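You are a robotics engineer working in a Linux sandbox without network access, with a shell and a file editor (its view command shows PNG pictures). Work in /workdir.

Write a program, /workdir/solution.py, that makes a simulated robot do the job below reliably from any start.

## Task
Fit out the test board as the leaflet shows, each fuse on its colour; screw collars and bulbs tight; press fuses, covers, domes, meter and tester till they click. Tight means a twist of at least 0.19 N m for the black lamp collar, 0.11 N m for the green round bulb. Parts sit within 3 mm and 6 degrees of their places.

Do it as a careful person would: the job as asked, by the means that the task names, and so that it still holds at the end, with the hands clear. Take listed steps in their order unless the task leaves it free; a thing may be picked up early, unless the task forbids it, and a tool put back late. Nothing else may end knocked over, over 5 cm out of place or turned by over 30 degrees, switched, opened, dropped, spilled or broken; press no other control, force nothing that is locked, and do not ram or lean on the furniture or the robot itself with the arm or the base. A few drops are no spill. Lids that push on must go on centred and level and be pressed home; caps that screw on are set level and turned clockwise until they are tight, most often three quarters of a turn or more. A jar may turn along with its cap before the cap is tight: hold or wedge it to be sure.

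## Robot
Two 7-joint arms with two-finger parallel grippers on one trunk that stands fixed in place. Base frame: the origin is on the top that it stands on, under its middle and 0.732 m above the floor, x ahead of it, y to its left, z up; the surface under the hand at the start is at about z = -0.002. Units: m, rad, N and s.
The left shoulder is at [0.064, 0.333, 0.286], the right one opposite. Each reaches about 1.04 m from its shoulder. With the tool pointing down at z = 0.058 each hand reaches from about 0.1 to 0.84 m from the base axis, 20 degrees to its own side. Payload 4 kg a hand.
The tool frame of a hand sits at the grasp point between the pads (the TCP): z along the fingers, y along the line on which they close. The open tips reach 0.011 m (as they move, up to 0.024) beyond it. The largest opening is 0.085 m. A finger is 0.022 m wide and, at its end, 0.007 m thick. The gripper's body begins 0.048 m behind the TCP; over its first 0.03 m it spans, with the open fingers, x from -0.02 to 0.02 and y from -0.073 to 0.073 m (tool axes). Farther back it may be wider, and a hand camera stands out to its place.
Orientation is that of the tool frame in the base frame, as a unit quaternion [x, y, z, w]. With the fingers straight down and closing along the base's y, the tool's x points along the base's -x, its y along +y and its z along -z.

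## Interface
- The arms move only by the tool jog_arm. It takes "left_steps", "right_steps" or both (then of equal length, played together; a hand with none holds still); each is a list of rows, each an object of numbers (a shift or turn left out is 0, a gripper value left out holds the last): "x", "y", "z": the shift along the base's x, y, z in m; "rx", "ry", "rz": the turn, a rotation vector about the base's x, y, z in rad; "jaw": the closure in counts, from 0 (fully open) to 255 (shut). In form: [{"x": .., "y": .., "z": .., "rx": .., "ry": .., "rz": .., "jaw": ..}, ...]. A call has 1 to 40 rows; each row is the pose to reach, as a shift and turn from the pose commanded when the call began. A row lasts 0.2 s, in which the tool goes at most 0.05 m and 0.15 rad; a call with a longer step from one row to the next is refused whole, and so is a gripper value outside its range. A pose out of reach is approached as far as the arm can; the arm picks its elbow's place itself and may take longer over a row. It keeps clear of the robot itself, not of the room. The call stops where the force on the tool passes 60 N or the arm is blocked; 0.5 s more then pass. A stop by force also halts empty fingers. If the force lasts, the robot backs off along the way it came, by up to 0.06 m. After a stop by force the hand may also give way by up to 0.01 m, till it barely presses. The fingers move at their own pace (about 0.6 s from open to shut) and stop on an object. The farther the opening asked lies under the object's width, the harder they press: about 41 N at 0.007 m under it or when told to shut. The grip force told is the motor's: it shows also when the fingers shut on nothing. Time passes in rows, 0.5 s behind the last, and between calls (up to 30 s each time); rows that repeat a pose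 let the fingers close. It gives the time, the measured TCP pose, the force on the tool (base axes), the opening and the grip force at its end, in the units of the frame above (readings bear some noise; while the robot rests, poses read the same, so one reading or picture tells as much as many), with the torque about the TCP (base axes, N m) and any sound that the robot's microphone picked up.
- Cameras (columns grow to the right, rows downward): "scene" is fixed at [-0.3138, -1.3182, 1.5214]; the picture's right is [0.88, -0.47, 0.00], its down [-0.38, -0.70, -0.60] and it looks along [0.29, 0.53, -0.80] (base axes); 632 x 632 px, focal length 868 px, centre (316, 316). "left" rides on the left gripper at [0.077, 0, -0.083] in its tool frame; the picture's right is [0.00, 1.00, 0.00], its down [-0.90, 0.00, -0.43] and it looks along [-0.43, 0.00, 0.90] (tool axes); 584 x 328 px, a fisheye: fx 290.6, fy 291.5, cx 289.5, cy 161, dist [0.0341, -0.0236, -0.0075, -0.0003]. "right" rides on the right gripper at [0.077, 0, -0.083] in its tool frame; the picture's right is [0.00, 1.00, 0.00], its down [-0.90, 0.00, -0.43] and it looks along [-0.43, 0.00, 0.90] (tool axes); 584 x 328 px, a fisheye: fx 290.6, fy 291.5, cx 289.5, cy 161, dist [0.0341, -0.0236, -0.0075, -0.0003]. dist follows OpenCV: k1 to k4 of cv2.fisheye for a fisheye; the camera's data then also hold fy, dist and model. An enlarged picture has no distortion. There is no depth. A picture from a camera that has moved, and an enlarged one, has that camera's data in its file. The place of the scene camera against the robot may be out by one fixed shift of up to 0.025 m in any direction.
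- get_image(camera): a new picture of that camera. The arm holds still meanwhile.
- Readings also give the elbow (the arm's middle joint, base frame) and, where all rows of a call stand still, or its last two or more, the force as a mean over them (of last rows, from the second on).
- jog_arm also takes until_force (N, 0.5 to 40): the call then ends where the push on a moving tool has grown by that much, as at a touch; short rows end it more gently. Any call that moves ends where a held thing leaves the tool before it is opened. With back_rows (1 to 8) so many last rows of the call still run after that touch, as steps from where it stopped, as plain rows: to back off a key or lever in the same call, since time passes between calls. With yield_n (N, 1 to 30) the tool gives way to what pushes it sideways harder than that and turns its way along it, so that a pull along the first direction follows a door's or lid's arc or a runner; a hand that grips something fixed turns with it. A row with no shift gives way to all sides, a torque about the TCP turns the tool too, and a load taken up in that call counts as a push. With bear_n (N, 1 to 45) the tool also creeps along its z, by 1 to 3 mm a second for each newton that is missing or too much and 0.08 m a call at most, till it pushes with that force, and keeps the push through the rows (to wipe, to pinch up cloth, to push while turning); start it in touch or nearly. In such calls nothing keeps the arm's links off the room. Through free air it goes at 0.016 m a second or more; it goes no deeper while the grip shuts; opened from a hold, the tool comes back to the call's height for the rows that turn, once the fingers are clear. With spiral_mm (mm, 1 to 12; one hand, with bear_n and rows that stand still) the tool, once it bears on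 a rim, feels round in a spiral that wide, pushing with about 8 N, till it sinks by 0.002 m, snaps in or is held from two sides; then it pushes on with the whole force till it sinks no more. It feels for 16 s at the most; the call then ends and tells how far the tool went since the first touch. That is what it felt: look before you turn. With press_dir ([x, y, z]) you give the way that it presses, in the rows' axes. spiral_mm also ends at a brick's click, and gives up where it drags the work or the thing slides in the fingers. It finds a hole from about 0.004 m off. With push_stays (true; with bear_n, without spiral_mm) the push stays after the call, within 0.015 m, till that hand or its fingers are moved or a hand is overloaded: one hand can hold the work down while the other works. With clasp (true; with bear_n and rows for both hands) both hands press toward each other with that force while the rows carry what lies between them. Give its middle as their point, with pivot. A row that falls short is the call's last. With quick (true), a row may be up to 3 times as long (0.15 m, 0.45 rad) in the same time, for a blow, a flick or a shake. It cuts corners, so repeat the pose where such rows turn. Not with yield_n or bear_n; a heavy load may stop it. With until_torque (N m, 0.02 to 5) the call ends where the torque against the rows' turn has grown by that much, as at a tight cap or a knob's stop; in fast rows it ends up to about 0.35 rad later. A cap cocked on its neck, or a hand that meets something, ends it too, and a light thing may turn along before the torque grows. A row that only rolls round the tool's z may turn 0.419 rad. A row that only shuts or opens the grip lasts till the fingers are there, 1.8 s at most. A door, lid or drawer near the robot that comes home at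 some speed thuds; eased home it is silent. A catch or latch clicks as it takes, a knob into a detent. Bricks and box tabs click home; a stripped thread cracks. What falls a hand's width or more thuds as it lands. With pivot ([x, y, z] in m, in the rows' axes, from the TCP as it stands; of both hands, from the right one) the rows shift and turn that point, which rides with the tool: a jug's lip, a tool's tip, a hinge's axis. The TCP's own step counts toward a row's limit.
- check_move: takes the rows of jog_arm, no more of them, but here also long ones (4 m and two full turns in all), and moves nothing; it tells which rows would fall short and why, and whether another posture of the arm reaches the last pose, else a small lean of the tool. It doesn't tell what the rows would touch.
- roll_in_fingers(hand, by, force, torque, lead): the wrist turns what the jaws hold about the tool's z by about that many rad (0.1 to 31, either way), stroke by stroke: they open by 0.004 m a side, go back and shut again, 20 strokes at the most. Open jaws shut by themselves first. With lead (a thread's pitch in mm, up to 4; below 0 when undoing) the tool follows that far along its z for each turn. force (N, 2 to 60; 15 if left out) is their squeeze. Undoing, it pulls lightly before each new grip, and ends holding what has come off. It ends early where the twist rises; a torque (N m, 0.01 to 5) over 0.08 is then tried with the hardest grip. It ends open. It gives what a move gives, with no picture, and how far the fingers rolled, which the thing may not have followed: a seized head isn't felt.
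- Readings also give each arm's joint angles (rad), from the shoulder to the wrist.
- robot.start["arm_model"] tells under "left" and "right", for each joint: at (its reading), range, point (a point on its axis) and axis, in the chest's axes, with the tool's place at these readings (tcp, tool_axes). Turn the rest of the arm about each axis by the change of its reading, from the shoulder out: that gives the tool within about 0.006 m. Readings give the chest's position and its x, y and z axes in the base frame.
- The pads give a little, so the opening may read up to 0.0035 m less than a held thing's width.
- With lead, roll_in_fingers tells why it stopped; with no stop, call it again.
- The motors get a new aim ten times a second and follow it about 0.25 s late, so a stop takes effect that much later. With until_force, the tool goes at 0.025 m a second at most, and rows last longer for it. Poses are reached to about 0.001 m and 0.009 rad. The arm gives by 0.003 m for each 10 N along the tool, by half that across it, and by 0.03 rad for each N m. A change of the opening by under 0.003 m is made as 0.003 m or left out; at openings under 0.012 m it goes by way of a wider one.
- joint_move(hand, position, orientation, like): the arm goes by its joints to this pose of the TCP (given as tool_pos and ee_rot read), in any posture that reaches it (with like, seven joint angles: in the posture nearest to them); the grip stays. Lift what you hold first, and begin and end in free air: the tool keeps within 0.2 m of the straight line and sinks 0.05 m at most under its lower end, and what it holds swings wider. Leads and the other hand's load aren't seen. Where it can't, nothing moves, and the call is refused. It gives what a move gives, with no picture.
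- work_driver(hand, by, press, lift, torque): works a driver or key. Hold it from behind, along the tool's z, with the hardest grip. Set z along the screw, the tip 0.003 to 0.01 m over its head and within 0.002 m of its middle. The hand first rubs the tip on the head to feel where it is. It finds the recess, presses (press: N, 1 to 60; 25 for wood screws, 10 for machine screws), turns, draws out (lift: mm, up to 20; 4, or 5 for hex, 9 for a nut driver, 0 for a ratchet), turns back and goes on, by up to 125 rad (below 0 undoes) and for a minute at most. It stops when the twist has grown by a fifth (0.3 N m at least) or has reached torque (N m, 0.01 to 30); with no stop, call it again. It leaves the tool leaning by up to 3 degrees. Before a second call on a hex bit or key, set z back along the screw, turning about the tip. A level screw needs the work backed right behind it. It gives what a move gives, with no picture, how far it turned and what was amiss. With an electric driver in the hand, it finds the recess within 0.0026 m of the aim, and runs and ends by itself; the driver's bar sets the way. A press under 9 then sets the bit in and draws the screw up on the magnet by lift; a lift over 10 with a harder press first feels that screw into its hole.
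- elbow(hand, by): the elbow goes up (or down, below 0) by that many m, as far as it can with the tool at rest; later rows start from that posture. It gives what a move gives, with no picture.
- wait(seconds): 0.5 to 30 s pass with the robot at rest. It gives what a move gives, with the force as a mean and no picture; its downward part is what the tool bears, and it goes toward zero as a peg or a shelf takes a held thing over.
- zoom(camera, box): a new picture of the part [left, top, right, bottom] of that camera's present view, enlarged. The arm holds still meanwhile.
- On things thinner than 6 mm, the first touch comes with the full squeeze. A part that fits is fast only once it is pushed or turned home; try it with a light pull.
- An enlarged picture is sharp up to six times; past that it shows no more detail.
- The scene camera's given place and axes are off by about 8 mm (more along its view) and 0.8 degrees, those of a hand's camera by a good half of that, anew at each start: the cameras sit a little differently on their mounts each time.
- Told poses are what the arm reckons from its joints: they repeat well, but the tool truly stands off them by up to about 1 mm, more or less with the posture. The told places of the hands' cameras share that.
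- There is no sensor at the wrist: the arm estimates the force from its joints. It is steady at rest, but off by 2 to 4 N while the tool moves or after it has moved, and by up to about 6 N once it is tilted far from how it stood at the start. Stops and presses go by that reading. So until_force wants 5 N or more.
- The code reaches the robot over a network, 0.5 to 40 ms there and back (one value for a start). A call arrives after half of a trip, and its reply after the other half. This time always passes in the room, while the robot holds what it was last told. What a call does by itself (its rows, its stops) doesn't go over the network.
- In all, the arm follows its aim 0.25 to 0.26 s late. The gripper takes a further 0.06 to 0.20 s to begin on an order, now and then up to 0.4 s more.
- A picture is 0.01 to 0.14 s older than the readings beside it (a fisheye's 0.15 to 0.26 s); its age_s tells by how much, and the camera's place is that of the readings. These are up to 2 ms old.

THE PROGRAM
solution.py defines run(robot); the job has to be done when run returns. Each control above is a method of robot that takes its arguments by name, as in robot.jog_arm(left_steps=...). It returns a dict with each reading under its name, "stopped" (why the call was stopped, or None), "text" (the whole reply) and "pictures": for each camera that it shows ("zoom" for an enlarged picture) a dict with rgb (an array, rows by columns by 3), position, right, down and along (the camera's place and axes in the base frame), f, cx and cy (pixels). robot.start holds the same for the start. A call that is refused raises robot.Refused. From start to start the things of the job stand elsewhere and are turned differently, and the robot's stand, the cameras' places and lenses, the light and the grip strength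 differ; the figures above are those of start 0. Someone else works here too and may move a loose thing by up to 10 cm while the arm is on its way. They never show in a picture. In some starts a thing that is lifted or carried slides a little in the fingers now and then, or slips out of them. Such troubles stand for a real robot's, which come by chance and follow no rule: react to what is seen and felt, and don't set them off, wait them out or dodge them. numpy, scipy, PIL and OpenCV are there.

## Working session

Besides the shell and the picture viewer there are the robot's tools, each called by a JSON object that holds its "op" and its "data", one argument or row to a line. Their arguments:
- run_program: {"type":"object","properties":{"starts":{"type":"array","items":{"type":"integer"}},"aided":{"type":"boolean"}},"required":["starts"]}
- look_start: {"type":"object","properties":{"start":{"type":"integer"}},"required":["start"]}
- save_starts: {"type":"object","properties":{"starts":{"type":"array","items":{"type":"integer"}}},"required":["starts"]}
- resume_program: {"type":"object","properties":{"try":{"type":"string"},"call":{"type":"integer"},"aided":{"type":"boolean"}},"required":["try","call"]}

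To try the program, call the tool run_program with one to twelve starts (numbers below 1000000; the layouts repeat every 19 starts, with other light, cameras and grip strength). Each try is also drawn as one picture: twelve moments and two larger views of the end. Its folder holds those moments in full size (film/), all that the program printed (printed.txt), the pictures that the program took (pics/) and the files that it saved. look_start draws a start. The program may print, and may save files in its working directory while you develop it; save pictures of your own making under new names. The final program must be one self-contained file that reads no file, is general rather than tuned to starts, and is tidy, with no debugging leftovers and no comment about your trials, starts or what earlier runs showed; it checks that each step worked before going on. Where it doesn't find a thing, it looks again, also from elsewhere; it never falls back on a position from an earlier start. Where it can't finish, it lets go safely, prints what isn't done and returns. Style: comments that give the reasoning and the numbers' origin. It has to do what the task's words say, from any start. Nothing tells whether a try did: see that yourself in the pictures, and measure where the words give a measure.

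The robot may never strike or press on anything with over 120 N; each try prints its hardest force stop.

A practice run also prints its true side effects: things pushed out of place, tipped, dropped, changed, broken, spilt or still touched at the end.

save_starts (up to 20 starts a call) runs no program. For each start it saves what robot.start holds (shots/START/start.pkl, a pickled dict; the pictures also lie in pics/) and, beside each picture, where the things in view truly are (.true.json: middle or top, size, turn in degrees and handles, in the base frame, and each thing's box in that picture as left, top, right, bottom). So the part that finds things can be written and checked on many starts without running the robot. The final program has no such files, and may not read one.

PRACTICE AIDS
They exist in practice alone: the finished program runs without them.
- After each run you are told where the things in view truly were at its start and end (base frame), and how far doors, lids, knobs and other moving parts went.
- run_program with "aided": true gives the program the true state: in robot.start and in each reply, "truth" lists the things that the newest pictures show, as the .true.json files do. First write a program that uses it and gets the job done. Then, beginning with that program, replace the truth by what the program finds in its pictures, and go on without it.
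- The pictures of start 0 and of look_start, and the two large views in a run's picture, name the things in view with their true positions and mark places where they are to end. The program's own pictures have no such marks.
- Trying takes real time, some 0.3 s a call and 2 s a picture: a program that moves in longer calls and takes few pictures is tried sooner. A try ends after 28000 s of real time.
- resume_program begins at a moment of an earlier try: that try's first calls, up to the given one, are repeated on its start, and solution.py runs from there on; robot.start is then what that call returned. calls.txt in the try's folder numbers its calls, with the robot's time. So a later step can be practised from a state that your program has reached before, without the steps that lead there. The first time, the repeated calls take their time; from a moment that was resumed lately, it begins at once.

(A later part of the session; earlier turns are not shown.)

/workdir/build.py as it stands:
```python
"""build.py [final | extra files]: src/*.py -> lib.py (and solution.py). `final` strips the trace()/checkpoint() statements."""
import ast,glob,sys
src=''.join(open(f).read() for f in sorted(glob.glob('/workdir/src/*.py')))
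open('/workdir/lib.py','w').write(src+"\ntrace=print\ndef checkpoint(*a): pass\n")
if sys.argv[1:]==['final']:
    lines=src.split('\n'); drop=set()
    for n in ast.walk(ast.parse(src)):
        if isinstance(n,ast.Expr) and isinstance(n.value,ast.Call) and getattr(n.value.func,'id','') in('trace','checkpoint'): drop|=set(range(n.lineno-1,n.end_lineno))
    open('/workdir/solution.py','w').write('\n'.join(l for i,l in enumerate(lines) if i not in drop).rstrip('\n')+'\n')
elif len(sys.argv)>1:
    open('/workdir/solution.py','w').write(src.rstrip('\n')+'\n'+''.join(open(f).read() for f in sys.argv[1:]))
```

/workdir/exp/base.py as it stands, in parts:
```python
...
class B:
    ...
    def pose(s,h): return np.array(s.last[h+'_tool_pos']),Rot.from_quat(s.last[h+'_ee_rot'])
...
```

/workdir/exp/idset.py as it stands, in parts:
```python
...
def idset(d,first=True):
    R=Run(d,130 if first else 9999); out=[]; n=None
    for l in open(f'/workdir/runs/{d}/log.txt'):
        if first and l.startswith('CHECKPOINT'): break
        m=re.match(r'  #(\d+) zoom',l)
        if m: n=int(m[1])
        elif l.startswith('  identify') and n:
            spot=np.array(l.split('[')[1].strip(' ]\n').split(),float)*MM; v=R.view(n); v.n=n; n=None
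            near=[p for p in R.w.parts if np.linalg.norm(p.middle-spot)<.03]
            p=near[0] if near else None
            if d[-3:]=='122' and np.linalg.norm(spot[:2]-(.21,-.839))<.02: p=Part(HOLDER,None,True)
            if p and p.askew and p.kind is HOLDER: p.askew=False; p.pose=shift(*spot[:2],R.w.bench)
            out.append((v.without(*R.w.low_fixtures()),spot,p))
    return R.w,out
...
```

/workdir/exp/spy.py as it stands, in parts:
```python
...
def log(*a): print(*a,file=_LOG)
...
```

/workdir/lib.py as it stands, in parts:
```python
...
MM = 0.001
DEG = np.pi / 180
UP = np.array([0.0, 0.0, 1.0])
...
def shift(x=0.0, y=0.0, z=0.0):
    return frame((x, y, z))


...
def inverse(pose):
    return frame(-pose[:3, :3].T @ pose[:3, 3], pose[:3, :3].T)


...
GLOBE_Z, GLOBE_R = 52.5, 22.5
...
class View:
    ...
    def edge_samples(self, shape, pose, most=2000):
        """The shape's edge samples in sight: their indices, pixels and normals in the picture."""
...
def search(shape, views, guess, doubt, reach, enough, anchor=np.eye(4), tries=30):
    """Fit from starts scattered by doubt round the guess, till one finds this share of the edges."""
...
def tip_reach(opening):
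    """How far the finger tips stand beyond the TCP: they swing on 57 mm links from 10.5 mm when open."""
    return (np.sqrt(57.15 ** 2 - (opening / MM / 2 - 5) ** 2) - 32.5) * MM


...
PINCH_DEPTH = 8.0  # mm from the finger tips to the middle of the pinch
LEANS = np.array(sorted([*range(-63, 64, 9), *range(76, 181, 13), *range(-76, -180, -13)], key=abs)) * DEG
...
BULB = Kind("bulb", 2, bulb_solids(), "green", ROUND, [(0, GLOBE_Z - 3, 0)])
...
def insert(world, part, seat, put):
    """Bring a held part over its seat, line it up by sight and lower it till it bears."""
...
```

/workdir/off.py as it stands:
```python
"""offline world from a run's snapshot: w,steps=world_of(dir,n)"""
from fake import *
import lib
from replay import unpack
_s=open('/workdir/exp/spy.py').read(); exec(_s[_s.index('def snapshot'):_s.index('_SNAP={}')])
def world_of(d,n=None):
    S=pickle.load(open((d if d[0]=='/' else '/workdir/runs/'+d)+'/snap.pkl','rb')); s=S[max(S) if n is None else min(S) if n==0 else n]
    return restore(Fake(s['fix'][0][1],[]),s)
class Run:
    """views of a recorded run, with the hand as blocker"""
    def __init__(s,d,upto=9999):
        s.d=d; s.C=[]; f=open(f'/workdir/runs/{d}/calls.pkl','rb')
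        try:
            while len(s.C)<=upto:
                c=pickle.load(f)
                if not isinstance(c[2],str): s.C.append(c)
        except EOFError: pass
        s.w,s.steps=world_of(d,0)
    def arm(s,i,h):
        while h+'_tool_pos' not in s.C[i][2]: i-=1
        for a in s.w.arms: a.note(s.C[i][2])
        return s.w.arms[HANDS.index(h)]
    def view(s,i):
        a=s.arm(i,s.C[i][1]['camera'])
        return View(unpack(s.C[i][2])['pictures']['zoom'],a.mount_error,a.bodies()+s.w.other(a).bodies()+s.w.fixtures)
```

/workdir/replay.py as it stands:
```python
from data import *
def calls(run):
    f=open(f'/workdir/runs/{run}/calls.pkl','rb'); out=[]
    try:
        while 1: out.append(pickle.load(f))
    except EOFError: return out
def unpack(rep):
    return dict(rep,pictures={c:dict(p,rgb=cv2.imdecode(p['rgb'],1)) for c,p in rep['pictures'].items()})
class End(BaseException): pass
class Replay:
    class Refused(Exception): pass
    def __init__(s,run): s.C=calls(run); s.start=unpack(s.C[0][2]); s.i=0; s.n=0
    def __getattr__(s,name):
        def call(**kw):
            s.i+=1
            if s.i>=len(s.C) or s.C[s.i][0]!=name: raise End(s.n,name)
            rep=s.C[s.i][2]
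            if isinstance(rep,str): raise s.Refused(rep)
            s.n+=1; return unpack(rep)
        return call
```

```bash
cd /workdir && python3 build.py && cat > exp/t34.py <<'E'
import sys,glob,re; sys.path.insert(0,'/workdir')
from off import *
def share(v,pose):
    i=v.edge_samples(BULB.shape,pose)[0]
    return np.mean(np.linalg.norm(BULB.shape.edge[i]-GLOBE_Z*MM*UP,axis=1)<(GLOBE_R+.5)*MM), np.mean(BULB.shape.edge[i,2]>45*MM)
for d in sorted(glob.glob('/workdir/runs/026*')):
    r=d.split('/')[-1]; L=open(d+'/log.txt').read().split('\n'); R=None; kind=None
    for k,l in enumerate(L):
        if l.startswith('=='): kind=l.split()[1]; lean=int(re.search(r'lean (\d+)',l)[1])
        if kind=='bulb' and l.startswith('  in hand'):
            j=k
            while 'zoom' not in L[j]: j-=1
            if j<k-1: continue
            n=int(L[j].split()[0][1:]); R=R or Run(r); v=R.view(n); a=R.arm(n,R.C[n][1]['camera'])
            out=[]
            for h,le in zip(BULB.holds,LEANS):
                if abs(abs(le)/DEG-lean)<4 or round(le/DEG) in (0,-63,63,115,-115,180):
                    pinch=h.pose@shift(z=tip_reach(h.width)-PINCH_DEPTH*MM)
                    p,s=search(BULB.shape,[v],a.pose@inverse(h.pose),(0.003,0.0004,0.003,.01,.1,.01),3*MM,.78,pinch,tries=6)
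                    out.append('%d:%.2f/%.2f'%(round(le/DEG),s,share(v,p)[1]))
            print(r[-3:],n,lean,l.split()[2],' '.join(out),flush=True)
E
timeout 550 python3 exp/t34.py 2>&1 | grep -v Warn | cut -c1-170
```

```text
152 419 27 0.91 0:0.42/0.37 -27:0.92/0.04 27:0.53/1.00 -63:0.53/0.00 63:0.47/1.00 115:0.52/1.00 -115:0.50/0.02 180:0.51/0.45
152 421 27 0.88 0:0.44/0.57 -27:0.88/0.21 27:0.61/1.00 -63:0.46/0.13 63:0.70/1.00 115:0.70/0.71 -115:0.44/0.11 180:0.40/0.25
152 452 63 0.91 0:0.82/0.69 -63:0.48/0.30 63:0.90/0.89 115:0.54/0.32 -115:0.51/0.21 180:0.47/0.15
152 454 63 0.89 0:0.79/0.93 -63:0.43/0.28 63:0.88/0.90 115:0.52/0.29 -115:0.42/0.18 180:0.48/0.19
153 435 63 0.91 0:0.84/0.56 -63:0.52/0.31 63:0.91/1.00 115:0.64/0.34 -115:0.51/0.22 180:0.53/0.19
153 437 63 0.93 0:0.86/0.61 -63:0.54/0.29 63:0.94/1.00 115:0.58/0.34 -115:0.56/0.22 180:0.51/0.20
153 475 63 0.83 0:0.70/0.65 -63:0.44/0.31 63:0.83/0.92 115:0.56/0.31 -115:0.48/0.23 180:0.44/0.22
153 477 63 0.84 0:0.71/0.64 -63:0.33/0.29 63:0.85/0.92 115:0.59/0.34 -115:0.45/0.18 180:0.46/0.21
156 435 63 0.94 0:0.82/0.67 -63:0.54/0.29 63:0.93/0.88 115:0.57/0.30 -115:0.53/0.21 180:0.45/0.17
156 437 63 0.92 0:0.89/0.92 -63:0.47/0.27 63:0.93/0.87 115:0.63/0.34 -115:0.43/0.19 180:0.49/0.19
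156 472 76 0.85 0:0.60/0.63 -63:0.84/0.26 63:0.67/0.94 76:0.57/0.61 -76:0.85/0.26 115:0.32/0.34 -115:0.45/0.21 180:0.32/0.21
156 494 27 0.92 0:0.89/0.71 -27:0.69/0.37 27:0.90/1.00 -63:0.35/0.25 63:0.91/0.96 115:0.55/0.37 -115:0.45/0.19 180:0.44/0.19
156 496 27 0.87 0:0.86/0.60 -27:0.64/0.35 27:0.88/1.00 -63:0.36/0.24 63:0.85/0.95 115:0.51/0.33 -115:0.43/0.19 180:0.47/0.19
157 406 9 0.93 0:0.92/0.14 -9:0.92/0.14 9:0.83/0.46 -63:0.51/0.08 63:0.89/1.00 115:0.91/1.00 -115:0.43/0.09 180:0.71/0.34
157 408 9 0.95 0:0.93/0.28 -9:0.94/0.28 9:0.89/0.61 -63:0.42/0.15 63:0.92/1.00 115:0.87/0.61 -115:0.52/0.14 180:0.56/0.26
157 435 65 0.85 0:0.57/0.67 -63:0.83/0.25 63:0.63/0.96 115:0.43/0.36 -115:0.50/0.19 180:0.31/0.22
157 455 63 0.84 0:0.74/0.68 -63:0.45/0.29 63:0.84/1.00 115:0.60/0.35 -115:0.47/0.21 180:0.40/0.17
157 457 63 0.87 0:0.75/0.68 -63:0.42/0.26 63:0.86/1.00 115:0.60/0.32 -115:0.48/0.21 180:0.48/0.19
159 443 54 0.92 0:0.76/0.47 -54:0.46/0.33 54:0.93/1.00 -63:0.56/0.28 63:0.91/0.98 115:0.58/0.34 -115:0.53/0.20 180:0.42/0.20
159 445 54 0.94 0:0.78/0.47 -54:0.37/0.26 54:0.94/1.00 -63:0.39/0.25 63:0.92/0.98 115:0.55/0.33 -115:0.56/0.20 180:0.47/0.20
159 472 78 0.89 0:0.91/0.95 -63:0.31/0.23 63:0.90/0.78 76:0.90/0.74 -76:0.34/0.23 115:0.55/0.35 -115:0.43/0.19 180:0.36/0.21
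159 491 63 0.88 0:0.88/0.94 -63:0.45/0.29 63:0.89/0.91 115:0.58/0.33 -115:0.46/0.24 180:0.45/0.16
159 493 63 0.9 0:0.85/0.94 -63:0.48/0.26 63:0.90/0.91 115:0.64/0.33 -115:0.46/0.19 180:0.49/0.20
160 450 63 0.66 0:0.39/0.49 -63:0.70/0.02 63:0.37/1.00 115:0.32/1.00 -115:0.48/0.06 180:0.42/0.34
160 453 63 0.77 0:0.47/0.51 -63:0.77/0.03 63:0.42/1.00 115:0.43/1.00 -115:0.51/0.06 180:0.46/0.34
160 455 63 0.73 0:0.51/0.65 -63:0.74/0.15 63:0.62/1.00 115:0.48/0.53 -115:0.55/0.14 180:0.39/0.30
160 487 36 0.81 0:0.33/0.00 -36:0.80/0.00 36:0.54/1.00 -63:0.60/0.00 63:0.54/1.00 115:0.48/1.00 -115:0.48/0.00 180:0.47/0.56
160 489 36 0.83 0:0.66/0.56 -36:0.83/0.14 36:0.54/1.00 -63:0.52/0.14 63:0.64/1.00 115:0.64/0.72 -115:0.48/0.10 180:0.44/0.27
160 545 63 0.86 0:0.86/0.95 -63:0.49/0.30 63:0.86/0.89 115:0.51/0.30 -115:0.44/0.23 180:0.44/0.21
160 547 63 0.91 0:0.75/0.66 -63:0.31/0.29 63:0.89/0.88 115:0.49/0.30 -115:0.46/0.18 180:0.45/0.22
163 450 63 0.91 0:0.84/0.69 -63:0.48/0.29 63:0.91/0.88 115:0.58/0.35 -115:0.46/0.23 180:0.49/0.15
163 452 63 0.94 0:0.82/0.66 -63:0.48/0.28 63:0.94/0.87 115:0.65/0.35 -115:0.45/0.19 180:0.48/0.19
163 494 115 0.81 0:0.46/0.54 -63:0.36/0.24 63:0.72/0.96 115:0.36/0.28 -115:0.78/0.19 180:0.36/0.20
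163 520 54 0.94 0:0.78/0.68 -54:0.37/0.35 54:0.94/1.00 -63:0.46/0.31 63:0.92/0.89 115:0.60/0.37 -115:0.44/0.20 180:0.46/0.21
163 522 54 0.96 0:0.81/0.68 -54:0.31/0.29 54:0.96/1.00 -63:0.32/0.30 63:0.95/0.95 115:0.73/0.37 -115:0.46/0.20 180:0.44/0.20
164 433 63 0.6 0:0.23/0.48 -63:0.60/0.05 63:0.38/1.00 115:0.31/1.00 -115:0.42/0.09 180:0.39/0.27
164 436 63 0.61 0:0.28/0.49 -63:0.61/0.05 63:0.44/1.00 115:0.34/1.00 -115:0.43/0.09 180:0.39/0.46
164 441 63 0.66 0:0.46/0.63 -63:0.69/0.26 63:0.62/0.97 115:0.28/0.28 -115:0.42/0.18 180:0.27/0.21
164 458 36 0.84 0:0.36/0.01 -36:0.84/0.00 36:0.48/1.00 -63:0.60/0.00 63:0.56/1.00 115:0.49/1.00 -115:0.40/0.00 180:0.44/0.54
164 460 36 0.81 0:0.33/0.43 -36:0.82/0.14 36:0.47/1.00 -63:0.56/0.16 63:0.55/1.00 115:0.60/0.65 -115:0.42/0.10 180:0.35/0.27
164 488 102 0.86 0:0.73/0.94 -63:0.23/0.25 63:0.62/0.90 102:0.88/0.33 -102:0.37/0.19 115:0.86/0.34 -115:0.38/0.20 180:0.46/0.20
164 509 63 0.81 0:0.70/0.63 -63:0.50/0.30 63:0.81/0.94 115:0.47/0.33 -115:0.41/0.23 180:0.45/0.14
164 511 63 0.85 0:0.69/0.61 -63:0.51/0.27 63:0.83/0.88 115:0.45/0.29 -115:0.40/0.18 180:0.41/0.21
167 475 27 0.91 0:0.44/0.13 -27:0.91/0.06 27:0.55/1.00 -63:0.40/0.00 63:0.45/1.00 115:0.46/1.00 -115:0.63/0.03 180:0.47/0.44
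167 477 27 0.89 0:0.45/0.32 -27:0.89/0.21 27:0.56/1.00 -63:0.44/0.14 63:0.65/1.00 115:0.70/0.68 -115:0.48/0.11 180:0.43/0.26
167 506 63 0.91 0:0.80/0.68 -63:0.49/0.31 63:0.91/0.89 115:0.56/0.29 -115:0.51/0.20 180:0.44/0.15
167 508 63 0.91 0:0.81/0.93 -63:0.46/0.28 63:0.91/0.89 115:0.55/0.32 -115:0.44/0.18 180:0.47/0.19
169 440 63 0.78 0:0.42/0.38 -63:0.77/0.03 63:0.43/1.00 115:0.37/1.00 -115:0.53/0.09 180:0.47/0.34
169 442 63 0.76 0:0.50/0.56 -63:0.76/0.13 63:0.62/1.00 115:0.54/0.42 -115:0.52/0.14 180:0.42/0.22
169 504 27 0.84 0:0.44/0.08 -27:0.85/0.04 27:0.46/1.00 -63:0.41/0.04 63:0.49/1.00 115:0.42/1.00 -115:0.50/0.04 180:0.56/0.46
169 506 27 0.84 0:0.43/0.26 -27:0.84/0.19 27:0.60/1.00 -63:0.45/0.13 63:0.63/1.00 115:0.68/0.72 -115:0.49/0.12 180:0.42/0.28
170 434 63 0.9 0:0.82/0.68 -63:0.47/0.28 63:0.91/0.93 115:0.63/0.33 -115:0.46/0.23 180:0.49/0.15
170 436 63 0.88 0:0.90/0.94 -63:0.41/0.26 63:0.88/0.91 115:0.59/0.35 -115:0.45/0.18 180:0.46/0.21
170 466 63 0.84 0:0.54/0.63 -63:0.85/0.13 63:0.56/1.00 115:0.56/0.81 -115:0.55/0.12 180:0.46/0.25
170 468 63 0.81 0:0.55/0.61 -63:0.81/0.17 63:0.62/1.00 115:0.56/0.57 -115:0.51/0.15 180:0.47/0.23
```

```bash
cd /workdir && python3 build.py exp/spy.py && python3 -c "import ast;ast.parse(open('solution.py').read())" && rm -rf /tmp/src_032 && cp -r src /tmp/src_032 && df -h /workdir | tail -1 && du -sh runs
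```

```text
/dev/vda        252G  6.9G   75G   9% /
5.3G	runs
```

{"op": "run_program", "data": {
  "starts": [171,172,173,174,175,176,177,178,179,180,181,182]
}}

```text
start 171: the program ran to its end; ended at 1245 s after 579 calls; force stops 0; side effects: none; picture: runs/032_start171/film.png
truly, at the start (base frame, m): porcelain tumbler switch middle [0.432, 0.023, 0.014], turned -7.0 degrees; porcelain lamp holder middle [0.081, -0.424, 0.009], turned -74.0 degrees; porcelain tumbler switch middle [0.258, -0.05, 0.014], turned 76.0 degrees; porcelain lamp holder middle [0.141, -0.833, 0.009], turned 19.0 degrees; red cartridge fuse middle [0.033, -0.132, 0.004], turned 97.0 degrees; yellow cartridge fuse middle [0.175, -0.092, 0.004], turned 133.0 degrees; blue cartridge fuse middle [0.024, -0.086, 0.004], turned 94.0 degrees; porcelain fuse cover middle [0.426, -0.315, 0.009], turned -91.0 degrees; porcelain fuse cover middle [0.528, -0.154, 0.009], turned 41.0 degrees; porcelain fuse cover middle [0.099, 0.087, 0.009], turned 114.0 degrees; brown switch dome middle [0.279, 0.039, 0.006], turned 41.0 degrees; brown switch dome middle [0.341, -0.748, 0.006], turned 118.0 degrees; square volt meter middle [0.589, -0.045, 0.01], turned -169.0 degrees; orange socket tester middle [0.264, -0.844, 0.015], turned -110.0 degrees; black lamp collar middle [0.152, -0.67, 0.008], turned 49.0 degrees; black lamp collar middle [0.496, -0.751, 0.008], turned -15.0 degrees
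truly, at the end (base frame, m): porcelain tumbler switch middle [0.22, -0.491, 0.038], turned -88.0 degrees; porcelain lamp holder middle [0.325, -0.489, 0.033], turned -26.0 degrees; porcelain tumbler switch middle [0.219, -0.405, 0.038], turned 91.0 degrees; porcelain lamp holder middle [0.323, -0.404, 0.033], turned 76.0 degrees; red cartridge fuse middle [0.216, -0.203, 0.03], turned 90.0 degrees; yellow cartridge fuse middle [0.217, -0.261, 0.03], turned -89.0 degrees; blue cartridge fuse middle [0.218, -0.319, 0.031], turned -89.0 degrees; porcelain fuse cover middle [0.216, -0.203, 0.033], turned 91.0 degrees; porcelain fuse cover middle [0.217, -0.261, 0.033], turned -89.0 degrees; porcelain fuse cover middle [0.218, -0.319, 0.033], turned -89.0 degrees; brown switch dome middle [0.22, -0.491, 0.03], turned -63.0 degrees; brown switch dome middle [0.219, -0.405, 0.03], turned 130.0 degrees; square volt meter middle [0.32, -0.216, 0.028], turned -89.0 degrees; orange socket tester middle [0.322, -0.301, 0.037], turned -89.0 degrees; black lamp collar middle [0.324, -0.489, 0.032], turned 84.0 degrees; black lamp collar middle [0.323, -0.403, 0.032], turned 13.0 degrees
Trying again: the red fuse is not where it was
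Trying again: a move was cut short: stopped in row 5 (left hand): the held thing left the tool; the commanded pose is now the measured one
Trying again: this cover belongs on another fuse
The board is fitted out.

start 172: the program ran to its end; ended at 1450 s after 673 calls; force stops 0; side effects: none; picture: runs/032_start172/film.png
truly, at the start (base frame, m): porcelain tumbler switch middle [0.635, 0.357, 0.013], turned 134.0 degrees; porcelain lamp holder middle [0.459, -0.32, 0.008], turned 91.0 degrees; porcelain tumbler switch middle [0.689, 0.169, 0.013], turned 13.0 degrees; porcelain lamp holder middle [0.404, -0.428, 0.008], turned -80.0 degrees; red cartridge fuse middle [0.443, 0.555, 0.004], turned 97.0 degrees; yellow cartridge fuse middle [0.349, 0.388, 0.004], turned -134.0 degrees; blue cartridge fuse middle [0.185, 0.173, 0.004], turned 158.0 degrees; porcelain fuse cover middle [0.452, 0.345, 0.008], turned -103.0 degrees; porcelain fuse cover middle [0.369, 0.48, 0.008], turned -125.0 degrees; porcelain fuse cover middle [0.677, 0.502, 0.008], turned -118.0 degrees; brown switch dome middle [0.514, 0.452, 0.005], turned 110.0 degrees; brown switch dome middle [0.248, -0.399, 0.005], turned -97.0 degrees; square volt meter middle [0.592, 0.27, 0.009], turned 88.0 degrees; orange socket tester middle [0.062, -0.212, 0.014], turned -118.0 degrees; black lamp collar middle [0.314, -0.313, 0.007], turned -140.0 degrees; black lamp collar middle [0.519, 0.005, 0.007], turned -86.0 degrees
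truly, at the end (base frame, m): porcelain tumbler switch middle [0.31, 0.026, 0.037], turned 80.0 degrees; porcelain lamp holder middle [0.412, 0.006, 0.032], turned 142.0 degrees; porcelain tumbler switch middle [0.295, -0.059, 0.037], turned -100.0 degrees; porcelain lamp holder middle [0.397, -0.078, 0.032], turned -38.0 degrees; red cartridge fuse middle [0.348, 0.224, 0.03], turned 79.0 degrees; yellow cartridge fuse middle [0.337, 0.167, 0.03], turned -101.0 degrees; blue cartridge fuse middle [0.326, 0.11, 0.03], turned 79.0 degrees; porcelain fuse cover middle [0.347, 0.224, 0.033], turned -101.0 degrees; porcelain fuse cover middle [0.337, 0.167, 0.033], turned -101.0 degrees; porcelain fuse cover middle [0.326, 0.11, 0.033], turned -101.0 degrees; brown switch dome middle [0.31, 0.026, 0.03], turned 30.0 degrees; brown switch dome middle [0.295, -0.059, 0.03], turned -67.0 degrees; square volt meter middle [0.447, 0.191, 0.027], turned -101.0 degrees; orange socket tester middle [0.432, 0.107, 0.036], turned -101.0 degrees; black lamp collar middle [0.397, -0.078, 0.032], turned -107.0 degrees; black lamp collar middle [0.413, 0.007, 0.032], turned -82.0 degrees
Trying again: this cover belongs on another fuse
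Trying again: a move was cut short: stopped in row 4 (left hand): the held thing left the tool; the commanded pose is now the measured one
Trying again: no switch dome can be got at
Trying again: no switch dome can be got at
Trying again: no switch dome can be got at
Trying again: no switch dome can be got at
Trying again: the fingers did not close on the switch dome
Trying again: the fingers did not close on the switch dome
Trying again: the switch dome is not where it was
Trying again: the bulb does not go in
The board is fitted out.

start 173: the program ran to its end; ended at 1201 s after 570 calls; force stops 0; side effects: none; picture: runs/032_start173/film.png
truly, at the start (base frame, m): porcelain tumbler switch middle [0.457, 0.16, 0.019], turned -180.0 degrees; porcelain lamp holder middle [0.298, -0.479, 0.014], turned -163.0 degrees; porcelain tumbler switch middle [0.477, 0.252, 0.019], turned -152.0 degrees; porcelain lamp holder middle [0.416, -0.581, 0.014], turned -142.0 degrees; red cartridge fuse middle [0.121, 0.217, 0.01], turned -129.0 degrees; yellow cartridge fuse middle [0.12, 0.092, 0.01], turned 165.0 degrees; blue cartridge fuse middle [0.534, 0.147, 0.01], turned -167.0 degrees; porcelain fuse cover middle [0.503, 0.006, 0.014], turned -126.0 degrees; porcelain fuse cover middle [0.317, 0.44, 0.014], turned -103.0 degrees; porcelain fuse cover middle [0.332, 0.31, 0.014], turned 156.0 degrees; brown switch dome middle [0.585, 0.239, 0.011], turned 30.0 degrees; brown switch dome middle [0.506, -0.323, 0.011], turned 123.0 degrees; square volt meter middle [0.33, 0.174, 0.015], turned 27.0 degrees; orange socket tester middle [0.468, -0.201, 0.02], turned -51.0 degrees; black lamp collar middle [0.088, -0.215, 0.013], turned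 -142.0 degrees; black lamp collar middle [0.104, -0.435, 0.013], turned -126.0 degrees
truly, at the end (base frame, m): porcelain tumbler switch middle [0.284, -0.113, 0.043], turned 87.0 degrees; porcelain lamp holder middle [0.385, -0.202, 0.038], turned -43.0 degrees; porcelain tumbler switch middle [0.281, -0.198, 0.043], turned 87.0 degrees; porcelain lamp holder middle [0.388, -0.116, 0.038], turned -93.0 degrees; red cartridge fuse middle [0.292, 0.09, 0.036], turned -92.0 degrees; yellow cartridge fuse middle [0.289, 0.032, 0.036], turned 88.0 degrees; blue cartridge fuse middle [0.287, -0.026, 0.036], turned -92.0 degrees; porcelain fuse cover middle [0.291, 0.09, 0.039], turned -92.0 degrees; porcelain fuse cover middle [0.289, 0.032, 0.039], turned 88.0 degrees; porcelain fuse cover middle [0.287, -0.026, 0.039], turned 88.0 degrees; brown switch dome middle [0.284, -0.112, 0.036], turned -10.0 degrees; brown switch dome middle [0.281, -0.198, 0.036], turned 165.0 degrees; square volt meter middle [0.395, 0.071, 0.033], turned -92.0 degrees; orange socket tester middle [0.392, -0.014, 0.042], turned -92.0 degrees; black lamp collar middle [0.388, -0.116, 0.038], turned 142.0 degrees; black lamp collar middle [0.385, -0.202, 0.038], turned -66.0 degrees
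Trying again: the lamp holder has slid too far in the fingers
Trying again: the bulb does not sit in the fingers as it should
The board is fitted out.

start 174: the program ran to its end; ended at 688 s after 410 calls; force stops 0; side effects: none; picture: runs/032_start174/film.png
truly, at the start (base frame, m): porcelain tumbler switch middle [0.425, -0.586, 0.015], turned 35.0 degrees; porcelain lamp holder middle [0.387, -1.059, 0.01], turned -171.0 degrees; porcelain tumbler switch middle [0.506, -0.303, 0.015], turned -124.0 degrees; porcelain lamp holder middle [0.228, -1.0, 0.01], turned -100.0 degrees; red cartridge fuse middle [0.166, -0.228, 0.006], turned 64.0 degrees; yellow cartridge fuse middle [0.439, -0.226, 0.006], turned -74.0 degrees; blue cartridge fuse middle [0.234, -0.179, 0.006], turned 84.0 degrees; porcelain fuse cover middle [0.305, -0.311, 0.011], turned 97.0 degrees; porcelain fuse cover middle [0.423, -0.124, 0.011], turned -143.0 degrees; porcelain fuse cover middle [0.052, -0.198, 0.011], turned -14.0 degrees; brown switch dome middle [0.452, -0.492, 0.008], turned -15.0 degrees; brown switch dome middle [0.183, -1.14, 0.008], turned -38.0 degrees; square volt meter middle [0.547, -0.475, 0.011], turned -73.0 degrees; orange socket tester middle [0.32, -0.986, 0.017], turned 141.0 degrees; black lamp collar middle [-0.028, -1.034, 0.01], turned -77.0 degrees; black lamp collar middle [0.083, -0.915, 0.01], turned 156.0 degrees
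truly, at the end (base frame, m): porcelain tumbler switch middle [0.195, -0.744, 0.039], turned 85.0 degrees; porcelain lamp holder middle [0.387, -1.059, 0.01], turned -171.0 degrees; porcelain tumbler switch middle [0.201, -0.659, 0.039], turned 85.0 degrees; porcelain lamp holder middle [0.228, -1.0, 0.01], turned -100.0 degrees; red cartridge fuse middle [0.218, -0.457, 0.032], turned -95.0 degrees; yellow cartridge fuse middle [0.213, -0.515, 0.032], turned -95.0 degrees; blue cartridge fuse middle [0.208, -0.572, 0.032], turned 85.0 degrees; porcelain fuse cover middle [0.217, -0.457, 0.035], turned 85.0 degrees; porcelain fuse cover middle [0.213, -0.515, 0.035], turned -95.0 degrees; porcelain fuse cover middle [0.208, -0.572, 0.035], turned -94.0 degrees; brown switch dome middle [0.201, -0.658, 0.032], turned -75.0 degrees; brown switch dome middle [0.194, -0.744, 0.032], turned 52.0 degrees; square volt meter middle [0.32, -0.48, 0.029], turned -95.0 degrees; orange socket tester middle [0.32, -0.986, 0.017], turned 141.0 degrees; black lamp collar middle [-0.028, -1.034, 0.01], turned -77.0 degrees; black lamp collar middle [0.083, -0.915, 0.01], turned 156.0 degrees
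Trying again: a move was cut short: stopped in row 5 (right hand): the held thing left the tool; the commanded pose is now the measured one
Trying again: this cover belongs on another fuse
Trying again: this cover belongs on another fuse
Trying again: no tester can be got at
Trying again: no tester can be got at
Trying again: no tester can be got at
Trying again: no tester can be got at
Trying again: no tester can be got at
Trying again: no tester can be got at
Trying again: no tester can be got at
Trying again: no tester can be got at
Trying again: no tester can be got at
Trying again: no tester can be got at
Trying again: no tester can be got at
Trying again: no tester can be got at
Trying again: no tester can be got at
Trying again: no tester can be got at
Trying again: no tester can be got at
Trying again: no tester can be got at
Giving up: a tester could not be found or fitted
Not done: tester, lamp holder, lamp holder, lamp collar, lamp collar, bulb, bulb

start 175: the program ran to its end; ended at 1230 s after 588 calls; force stops 0; side effects: none; picture: runs/032_start175/film.png
truly, at the start (base frame, m): porcelain tumbler switch middle [0.544, 0.317, 0.017], turned -158.0 degrees; porcelain lamp holder middle [0.542, -0.497, 0.012], turned 91.0 degrees; porcelain tumbler switch middle [0.471, 0.079, 0.017], turned -83.0 degrees; porcelain lamp holder middle [0.44, -0.49, 0.012], turned -54.0 degrees; red cartridge fuse middle [0.39, 0.36, 0.008], turned 146.0 degrees; yellow cartridge fuse middle [0.465, 0.148, 0.008], turned 107.0 degrees; blue cartridge fuse middle [0.208, 0.212, 0.008], turned -14.0 degrees; porcelain fuse cover middle [0.235, 0.107, 0.013], turned -136.0 degrees; porcelain fuse cover middle [0.307, 0.198, 0.013], turned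 73.0 degrees; porcelain fuse cover middle [0.015, 0.153, 0.013], turned 132.0 degrees; brown switch dome middle [0.455, 0.236, 0.01], turned -97.0 degrees; brown switch dome middle [0.43, -0.633, 0.01], turned -149.0 degrees; square volt meter middle [0.537, -0.286, 0.013], turned 147.0 degrees; orange socket tester middle [0.16, -0.405, 0.019], turned -61.0 degrees; black lamp collar middle [0.485, -0.182, 0.012], turned -39.0 degrees; black lamp collar middle [0.528, -0.644, 0.012], turned -61.0 degrees
truly, at the end (base frame, m): porcelain tumbler switch middle [0.319, -0.292, 0.041], turned 104.0 degrees; porcelain lamp holder middle [0.399, -0.183, 0.036], turned 130.0 degrees; porcelain tumbler switch middle [0.299, -0.208, 0.041], turned -75.0 degrees; porcelain lamp holder middle [0.421, -0.267, 0.036], turned -13.0 degrees; red cartridge fuse middle [0.25, -0.012, 0.034], turned 104.0 degrees; yellow cartridge fuse middle [0.264, -0.069, 0.034], turned 104.0 degrees; blue cartridge fuse middle [0.278, -0.125, 0.034], turned -76.0 degrees; porcelain fuse cover middle [0.25, -0.012, 0.037], turned -76.0 degrees; porcelain fuse cover middle [0.264, -0.069, 0.037], turned 104.0 degrees; porcelain fuse cover middle [0.278, -0.125, 0.037], turned 104.0 degrees; brown switch dome middle [0.299, -0.208, 0.034], turned -147.0 degrees; brown switch dome middle [0.319, -0.292, 0.034], turned -140.0 degrees; square volt meter middle [0.354, -0.002, 0.031], turned -76.0 degrees; orange socket tester middle [0.375, -0.084, 0.041], turned -76.0 degrees; black lamp collar middle [0.4, -0.183, 0.036], turned -19.0 degrees; black lamp collar middle [0.42, -0.267, 0.036], turned -14.0 degrees
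Trying again: a move was cut short: stopped in row 4 (right hand): the held thing left the tool; the commanded pose is now the measured one
Trying again: this cover belongs on another fuse
Trying again: this cover belongs on another fuse
Trying again: the meter does not go in
The board is fitted out.

start 176: the program ran to its end; ended at 1129 s after 533 calls; force stops 0; side effects: none; picture: runs/032_start176/film.png
truly, at the start (base frame, m): porcelain tumbler switch middle [0.462, -0.227, 0.019], turned 2.0 degrees; porcelain lamp holder middle [0.156, -0.732, 0.014], turned -27.0 degrees; porcelain tumbler switch middle [0.447, -0.096, 0.019], turned 52.0 degrees; porcelain lamp holder middle [0.176, -0.855, 0.014], turned 94.0 degrees; red cartridge fuse middle [0.365, -0.001, 0.01], turned 56.0 degrees; yellow cartridge fuse middle [0.203, 0.08, 0.01], turned -175.0 degrees; blue cartridge fuse middle [0.098, -0.195, 0.01], turned 143.0 degrees; porcelain fuse cover middle [0.263, 0.016, 0.015], turned -30.0 degrees; porcelain fuse cover middle [0.088, -0.053, 0.015], turned -31.0 degrees; porcelain fuse cover middle [0.542, -0.001, 0.015], turned 100.0 degrees; brown switch dome middle [0.485, 0.1, 0.012], turned 53.0 degrees; brown switch dome middle [0.275, -0.691, 0.012], turned 149.0 degrees; square volt meter middle [0.42, -0.297, 0.015], turned 87.0 degrees; orange socket tester middle [0.095, -0.429, 0.021], turned -92.0 degrees; black lamp collar middle [0.437, -0.794, 0.014], turned -151.0 degrees; black lamp collar middle [0.043, -0.529, 0.014], turned -107.0 degrees
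truly, at the end (base frame, m): porcelain tumbler switch middle [0.176, -0.46, 0.043], turned -103.0 degrees; porcelain lamp holder middle [0.296, -0.398, 0.038], turned 34.0 degrees; porcelain tumbler switch middle [0.195, -0.375, 0.043], turned 79.0 degrees; porcelain lamp holder middle [0.276, -0.482, 0.038], turned 139.0 degrees; red cartridge fuse middle [0.24, -0.178, 0.036], turned 77.0 degrees; yellow cartridge fuse middle [0.227, -0.235, 0.036], turned -103.0 degrees; porcelain fuse cover middle [0.239, -0.178, 0.039], turned 77.0 degrees; porcelain fuse cover middle [0.226, -0.235, 0.039], turned 77.0 degrees; porcelain fuse cover middle [0.213, -0.291, 0.039], turned 77.0 degrees; brown switch dome middle [0.194, -0.375, 0.036], turned 126.0 degrees; brown switch dome middle [0.175, -0.459, 0.036], turned -170.0 degrees; square volt meter middle [0.337, -0.216, 0.033], turned -102.0 degrees; orange socket tester middle [0.318, -0.299, 0.042], turned -103.0 degrees; black lamp collar middle [0.296, -0.398, 0.038], turned -110.0 degrees; black lamp collar middle [0.277, -0.482, 0.038], turned -61.0 degrees; green round bulb middle [0.296, -0.398, 0.066], turned -113.0 degrees
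Trying again: this cover belongs on another fuse
Trying again: this cover belongs on another fuse
Trying again: the meter is not where it was
Trying again: the bulb does not sit in the fingers as it should
The board is fitted out.

start 177: the program ran to its end; ended at 1087 s after 519 calls; force stops 0; side effects: none; picture: runs/032_start177/film.png
truly, at the start (base frame, m): porcelain tumbler switch middle [0.187, -0.142, 0.017], turned 68.0 degrees; porcelain lamp holder middle [0.606, -0.533, 0.012], turned 11.0 degrees; porcelain tumbler switch middle [0.248, 0.017, 0.017], turned -60.0 degrees; porcelain lamp holder middle [0.562, -0.634, 0.012], turned 120.0 degrees; red cartridge fuse middle [0.062, -0.08, 0.008], turned 109.0 degrees; yellow cartridge fuse middle [0.408, 0.217, 0.008], turned 4.0 degrees; blue cartridge fuse middle [0.463, 0.033, 0.008], turned 103.0 degrees; porcelain fuse cover middle [0.636, 0.11, 0.013], turned 79.0 degrees; porcelain fuse cover middle [0.284, 0.127, 0.013], turned 168.0 degrees; porcelain fuse cover middle [0.237, 0.259, 0.013], turned -74.0 degrees; brown switch dome middle [0.515, 0.229, 0.01], turned -88.0 degrees; brown switch dome middle [0.166, -0.496, 0.01], turned 153.0 degrees; square volt meter middle [0.513, 0.119, 0.013], turned 123.0 degrees; orange socket tester middle [0.257, -0.651, 0.019], turned 102.0 degrees; black lamp collar middle [0.388, -0.666, 0.012], turned 104.0 degrees; black lamp collar middle [0.588, -0.44, 0.012], turned -145.0 degrees
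truly, at the end (base frame, m): porcelain tumbler switch middle [0.336, -0.355, 0.041], turned 101.0 degrees; porcelain lamp holder middle [0.425, -0.254, 0.036], turned 35.0 degrees; porcelain tumbler switch middle [0.323, -0.27, 0.041], turned -80.0 degrees; porcelain lamp holder middle [0.439, -0.339, 0.036], turned 141.0 degrees; yellow cartridge fuse middle [0.299, -0.128, 0.034], turned -81.0 degrees; blue cartridge fuse middle [0.309, -0.185, 0.034], turned 99.0 degrees; porcelain fuse cover middle [0.29, -0.071, 0.037], turned 99.0 degrees; porcelain fuse cover middle [0.299, -0.128, 0.037], turned -81.0 degrees; porcelain fuse cover middle [0.308, -0.186, 0.037], turned -81.0 degrees; brown switch dome middle [0.322, -0.27, 0.034], turned -123.0 degrees; brown switch dome middle [0.336, -0.355, 0.034], turned -164.0 degrees; square volt meter middle [0.395, -0.069, 0.031], turned -81.0 degrees; orange socket tester middle [0.409, -0.153, 0.04], turned -81.0 degrees; black lamp collar middle [0.425, -0.254, 0.036], turned 160.0 degrees; black lamp collar middle [0.439, -0.339, 0.036], turned -135.0 degrees; green round bulb middle [0.425, -0.254, 0.064], turned 30.0 degrees
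Trying again: the yellow fuse is not where it was
Trying again: this cover belongs on another fuse
Trying again: this cover belongs on another fuse
Trying again: a move was cut short: stopped in row 5 (right hand): the held thing left the tool; the commanded pose is now the measured one
The board is fitted out.

start 178: the program ran to its end; ended at 1102 s after 535 calls; force stops 0; side effects: none; picture: runs/032_start178/film.png
truly, at the start (base frame, m): porcelain tumbler switch middle [0.483, 0.213, 0.02], turned -59.0 degrees; porcelain lamp holder middle [0.563, -0.802, 0.015], turned -5.0 degrees; porcelain tumbler switch middle [0.574, -0.09, 0.02], turned -127.0 degrees; porcelain lamp holder middle [0.149, -0.424, 0.015], turned -93.0 degrees; red cartridge fuse middle [0.185, 0.054, 0.01], turned -38.0 degrees; yellow cartridge fuse middle [0.356, -0.012, 0.01], turned -74.0 degrees; blue cartridge fuse middle [0.196, -0.018, 0.01], turned 118.0 degrees; porcelain fuse cover middle [0.572, 0.137, 0.015], turned -142.0 degrees; porcelain fuse cover middle [0.568, 0.037, 0.015], turned 31.0 degrees; porcelain fuse cover middle [0.465, 0.004, 0.015], turned 10.0 degrees; brown switch dome middle [0.318, 0.133, 0.012], turned -73.0 degrees; brown switch dome middle [0.632, -0.71, 0.012], turned -106.0 degrees; square volt meter middle [0.416, 0.106, 0.016], turned 157.0 degrees; orange socket tester middle [0.508, -0.666, 0.021], turned -151.0 degrees; black lamp collar middle [0.52, -0.356, 0.014], turned 164.0 degrees; black lamp collar middle [0.436, -0.667, 0.014], turned -85.0 degrees
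truly, at the end (base frame, m): porcelain tumbler switch middle [0.294, -0.437, 0.044], turned -87.0 degrees; porcelain lamp holder middle [0.391, -0.342, 0.039], turned 90.0 degrees; porcelain tumbler switch middle [0.287, -0.352, 0.044], turned 95.0 degrees; porcelain lamp holder middle [0.398, -0.429, 0.039], turned -57.0 degrees; red cartridge fuse middle [0.271, -0.15, 0.036], turned -85.0 degrees; yellow cartridge fuse middle [0.275, -0.208, 0.036], turned -85.0 degrees; blue cartridge fuse middle [0.28, -0.265, 0.036], turned 95.0 degrees; porcelain fuse cover middle [0.27, -0.15, 0.039], turned 94.0 degrees; porcelain fuse cover middle [0.275, -0.208, 0.039], turned 95.0 degrees; porcelain fuse cover middle [0.28, -0.265, 0.039], turned -85.0 degrees; brown switch dome middle [0.294, -0.437, 0.036], turned -125.0 degrees; brown switch dome middle [0.287, -0.351, 0.036], turned 156.0 degrees; square volt meter middle [0.375, -0.156, 0.034], turned -85.0 degrees; orange socket tester middle [0.383, -0.241, 0.043], turned -85.0 degrees; black lamp collar middle [0.391, -0.343, 0.038], turned -160.0 degrees; black lamp collar middle [0.398, -0.428, 0.038], turned -48.0 degrees
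Trying again: this cover belongs on another fuse
Trying again: this cover belongs on another fuse
The board is fitted out.

start 179: the program ran to its end; ended at 1085 s after 528 calls; force stops 0; side effects: none; picture: runs/032_start179/film.png
truly, at the start (base frame, m): porcelain tumbler switch middle [0.546, -0.071, 0.01], turned -24.0 degrees; porcelain lamp holder middle [0.21, -0.839, 0.005], turned 110.0 degrees; porcelain tumbler switch middle [0.457, -0.034, 0.01], turned 65.0 degrees; porcelain lamp holder middle [0.429, -0.648, 0.005], turned 72.0 degrees; red cartridge fuse middle [0.441, 0.186, 0.001], turned -44.0 degrees; yellow cartridge fuse middle [0.119, -0.086, 0.001], turned 177.0 degrees; blue cartridge fuse middle [0.162, 0.026, 0.001], turned 161.0 degrees; porcelain fuse cover middle [0.681, -0.056, 0.006], turned 55.0 degrees; porcelain fuse cover middle [0.538, 0.152, 0.006], turned 122.0 degrees; porcelain fuse cover middle [0.341, 0.06, 0.006], turned -38.0 degrees; brown switch dome middle [0.197, 0.119, 0.003], turned 178.0 degrees; brown switch dome middle [0.25, -0.747, 0.003], turned -107.0 degrees; square volt meter middle [0.496, -0.275, 0.006], turned -95.0 degrees; orange socket tester middle [0.272, -0.507, 0.013], turned 175.0 degrees; black lamp collar middle [0.526, -0.722, 0.005], turned 10.0 degrees; black lamp collar middle [0.257, -0.649, 0.005], turned -26.0 degrees
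truly, at the end (base frame, m): porcelain tumbler switch middle [0.284, -0.341, 0.034], turned -91.0 degrees; porcelain lamp holder middle [0.384, -0.432, 0.029], turned 151.0 degrees; porcelain tumbler switch middle [0.28, -0.426, 0.034], turned 89.0 degrees; porcelain lamp holder middle [0.389, -0.346, 0.029], turned 110.0 degrees; red cartridge fuse middle [0.295, -0.139, 0.027], turned -93.0 degrees; yellow cartridge fuse middle [0.292, -0.197, 0.027], turned 87.0 degrees; blue cartridge fuse middle [0.289, -0.255, 0.027], turned 87.0 degrees; porcelain fuse cover middle [0.295, -0.139, 0.03], turned -93.0 degrees; porcelain fuse cover middle [0.292, -0.197, 0.03], turned 87.0 degrees; porcelain fuse cover middle [0.289, -0.255, 0.03], turned 87.0 degrees; brown switch dome middle [0.284, -0.341, 0.027], turned 147.0 degrees; brown switch dome middle [0.28, -0.427, 0.027], turned -114.0 degrees; square volt meter middle [0.398, -0.16, 0.025], turned -93.0 degrees; orange socket tester middle [0.394, -0.245, 0.034], turned -93.0 degrees; black lamp collar middle [0.388, -0.347, 0.029], turned 27.0 degrees; black lamp collar middle [0.384, -0.432, 0.029], turned 15.0 degrees
Trying again: this cover belongs on another fuse
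Trying again: this cover belongs on another fuse
Trying again: a move was cut short: stopped in row 2 (left hand): the held thing left the tool; the commanded pose is now the measured one
Trying again: the bulb does not sit in the fingers as it should
Trying again: the bulb does not sit in the fingers as it should
The board is fitted out.

start 180: the program ran to its end; ended at 1132 s after 556 calls; force stops 0; side effects: none; picture: runs/032_start180/film.png
truly, at the start (base frame, m): porcelain tumbler switch middle [0.453, 0.247, 0.016], turned -63.0 degrees; porcelain lamp holder middle [0.427, -0.586, 0.011], turned 103.0 degrees; porcelain tumbler switch middle [0.51, 0.406, 0.016], turned 133.0 degrees; porcelain lamp holder middle [0.465, -0.288, 0.011], turned 5.0 degrees; red cartridge fuse middle [0.09, 0.034, 0.006], turned 29.0 degrees; yellow cartridge fuse middle [0.21, 0.209, 0.006], turned -27.0 degrees; blue cartridge fuse middle [0.345, 0.426, 0.006], turned -88.0 degrees; porcelain fuse cover middle [0.508, 0.116, 0.011], turned 140.0 degrees; porcelain fuse cover middle [0.372, 0.29, 0.011], turned -16.0 degrees; porcelain fuse cover middle [0.283, 0.198, 0.011], turned 138.0 degrees; brown switch dome middle [0.263, 0.325, 0.008], turned 35.0 degrees; brown switch dome middle [0.231, -0.529, 0.008], turned -90.0 degrees; square volt meter middle [0.591, 0.226, 0.012], turned 19.0 degrees; orange socket tester middle [0.062, -0.518, 0.017], turned 138.0 degrees; black lamp collar middle [0.459, -0.145, 0.01], turned -111.0 degrees; black lamp collar middle [0.553, -0.481, 0.01], turned -146.0 degrees
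truly, at the end (base frame, m): porcelain tumbler switch middle [0.279, -0.119, 0.04], turned -93.0 degrees; porcelain lamp holder middle [0.382, -0.125, 0.035], turned 149.0 degrees; porcelain tumbler switch middle [0.273, -0.205, 0.04], turned 88.0 degrees; porcelain lamp holder middle [0.377, -0.212, 0.035], turned -4.0 degrees; red cartridge fuse middle [0.293, 0.082, 0.033], turned 86.0 degrees; yellow cartridge fuse middle [0.289, 0.025, 0.032], turned -94.0 degrees; blue cartridge fuse middle [0.285, -0.033, 0.032], turned -94.0 degrees; porcelain fuse cover middle [0.293, 0.082, 0.035], turned 86.0 degrees; porcelain fuse cover middle [0.288, 0.025, 0.035], turned -94.0 degrees; porcelain fuse cover middle [0.284, -0.033, 0.035], turned 86.0 degrees; brown switch dome middle [0.278, -0.119, 0.032], turned 25.0 degrees; brown switch dome middle [0.272, -0.205, 0.032], turned 6.0 degrees; square volt meter middle [0.395, 0.06, 0.03], turned -94.0 degrees; orange socket tester middle [0.39, -0.025, 0.039], turned -94.0 degrees; black lamp collar middle [0.382, -0.126, 0.034], turned -98.0 degrees; black lamp collar middle [0.376, -0.212, 0.034], turned -60.0 degrees
Trying again: this cover belongs on another fuse
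Trying again: this cover belongs on another fuse
Trying again: the switch dome is not where it was
Trying again: the bulb does not go in
The board is fitted out.

start 181: the program ran to its end; ended at 1199 s after 583 calls; force stops 0; side effects: none; picture: runs/032_start181/film.png
truly, at the start (base frame, m): porcelain tumbler switch middle [0.551, -0.218, 0.013], turned 150.0 degrees; porcelain lamp holder middle [-0.028, -0.687, 0.008], turned 57.0 degrees; porcelain tumbler switch middle [0.041, -0.146, 0.013], turned -142.0 degrees; porcelain lamp holder middle [0.241, -0.946, 0.008], turned 137.0 degrees; red cartridge fuse middle [0.019, -0.22, 0.003], turned -155.0 degrees; yellow cartridge fuse middle [0.056, -0.444, 0.003], turned 22.0 degrees; blue cartridge fuse middle [0.109, -0.074, 0.003], turned -141.0 degrees; porcelain fuse cover middle [0.411, -0.108, 0.008], turned 153.0 degrees; porcelain fuse cover middle [0.548, -0.088, 0.008], turned -36.0 degrees; porcelain fuse cover middle [0.246, -0.106, 0.008], turned 81.0 degrees; brown switch dome middle [0.433, 0.003, 0.005], turned 8.0 degrees; brown switch dome middle [-0.005, -0.561, 0.005], turned -177.0 degrees; square volt meter middle [0.369, -0.203, 0.009], turned 128.0 degrees; orange socket tester middle [0.038, -0.969, 0.014], turned 97.0 degrees; black lamp collar middle [0.306, -0.856, 0.007], turned 179.0 degrees; black lamp collar middle [0.381, -0.543, 0.007], turned 81.0 degrees
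truly, at the end (base frame, m): porcelain tumbler switch middle [0.17, -0.593, 0.037], turned 82.0 degrees; porcelain lamp holder middle [0.272, -0.608, 0.032], turned 107.0 degrees; porcelain tumbler switch middle [0.182, -0.508, 0.037], turned 83.0 degrees; porcelain lamp holder middle [0.284, -0.522, 0.032], turned 173.0 degrees; porcelain fuse cover middle [0.212, -0.308, 0.033], turned -98.0 degrees; porcelain fuse cover middle [0.203, -0.365, 0.033], turned -99.0 degrees; porcelain fuse cover middle [0.194, -0.422, 0.033], turned -99.0 degrees; brown switch dome middle [0.169, -0.592, 0.03], turned -92.0 degrees; brown switch dome middle [0.182, -0.507, 0.03], turned -169.0 degrees; square volt meter middle [0.312, -0.338, 0.027], turned -99.0 degrees; orange socket tester middle [0.3, -0.422, 0.036], turned -99.0 degrees; black lamp collar middle [0.285, -0.523, 0.032], turned -157.0 degrees; black lamp collar middle [0.272, -0.608, 0.032], turned 54.0 degrees; green round bulb middle [0.285, -0.523, 0.06], turned -12.0 degrees; green round bulb middle [0.272, -0.608, 0.06], turned -69.0 degrees
Trying again: the fuse cover is not where it was
Trying again: this cover belongs on another fuse
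Trying again: this cover belongs on another fuse
Trying again: the meter does not go in
The board is fitted out.

start 182: the program ran to its end; ended at 1161 s after 537 calls; force stops 0; side effects: none; picture: runs/032_start182/film.png
truly, at the start (base frame, m): porcelain tumbler switch middle [0.695, 0.259, 0.015], turned 137.0 degrees; porcelain lamp holder middle [0.457, -0.491, 0.01], turned -78.0 degrees; porcelain tumbler switch middle [0.23, 0.135, 0.015], turned 110.0 degrees; porcelain lamp holder middle [0.54, -0.419, 0.01], turned 16.0 degrees; red cartridge fuse middle [0.16, 0.353, 0.006], turned -145.0 degrees; yellow cartridge fuse middle [0.157, -0.127, 0.006], turned -48.0 degrees; blue cartridge fuse middle [0.141, 0.257, 0.006], turned 119.0 degrees; porcelain fuse cover middle [0.502, 0.085, 0.01], turned -170.0 degrees; porcelain fuse cover middle [0.307, 0.107, 0.01], turned -174.0 degrees; porcelain fuse cover middle [0.306, 0.24, 0.01], turned -51.0 degrees; brown switch dome middle [0.49, 0.26, 0.007], turned -68.0 degrees; brown switch dome middle [0.246, -0.524, 0.007], turned 82.0 degrees; square volt meter middle [0.487, -0.072, 0.011], turned 88.0 degrees; orange socket tester middle [0.523, -0.607, 0.016], turned -108.0 degrees; black lamp collar middle [0.134, -0.528, 0.009], turned -107.0 degrees; black lamp collar middle [0.441, -0.608, 0.009], turned -57.0 degrees
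truly, at the end (base frame, m): porcelain tumbler switch middle [0.301, -0.271, 0.039], turned -91.0 degrees; porcelain lamp holder middle [0.403, -0.185, 0.034], turned -34.0 degrees; porcelain tumbler switch middle [0.3, -0.185, 0.039], turned 91.0 degrees; porcelain lamp holder middle [0.405, -0.271, 0.034], turned 70.0 degrees; red cartridge fuse middle [0.298, 0.017, 0.032], turned -90.0 degrees; yellow cartridge fuse middle [0.299, -0.041, 0.032], turned 90.0 degrees; blue cartridge fuse middle [0.3, -0.099, 0.032], turned -90.0 degrees; porcelain fuse cover middle [0.298, 0.017, 0.035], turned 90.0 degrees; porcelain fuse cover middle [0.299, -0.041, 0.035], turned 90.0 degrees; porcelain fuse cover middle [0.299, -0.099, 0.035], turned -90.0 degrees; brown switch dome middle [0.3, -0.185, 0.032], turned -115.0 degrees; brown switch dome middle [0.301, -0.271, 0.032], turned -166.0 degrees; square volt meter middle [0.403, 0.003, 0.029], turned -89.0 degrees; orange socket tester middle [0.404, -0.082, 0.039], turned -90.0 degrees; black lamp collar middle [0.405, -0.27, 0.034], turned -38.0 degrees; black lamp collar middle [0.404, -0.184, 0.034], turned -4.0 degrees
Trying again: the fuse cover has been moved
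Trying again: this cover belongs on another fuse
Trying again: this cover belongs on another fuse
Trying again: this cover belongs on another fuse
Trying again: a move was cut short: stopped (right hand): the held thing left the tool; the commanded pose is now the measured one
The board is fitted out.
```

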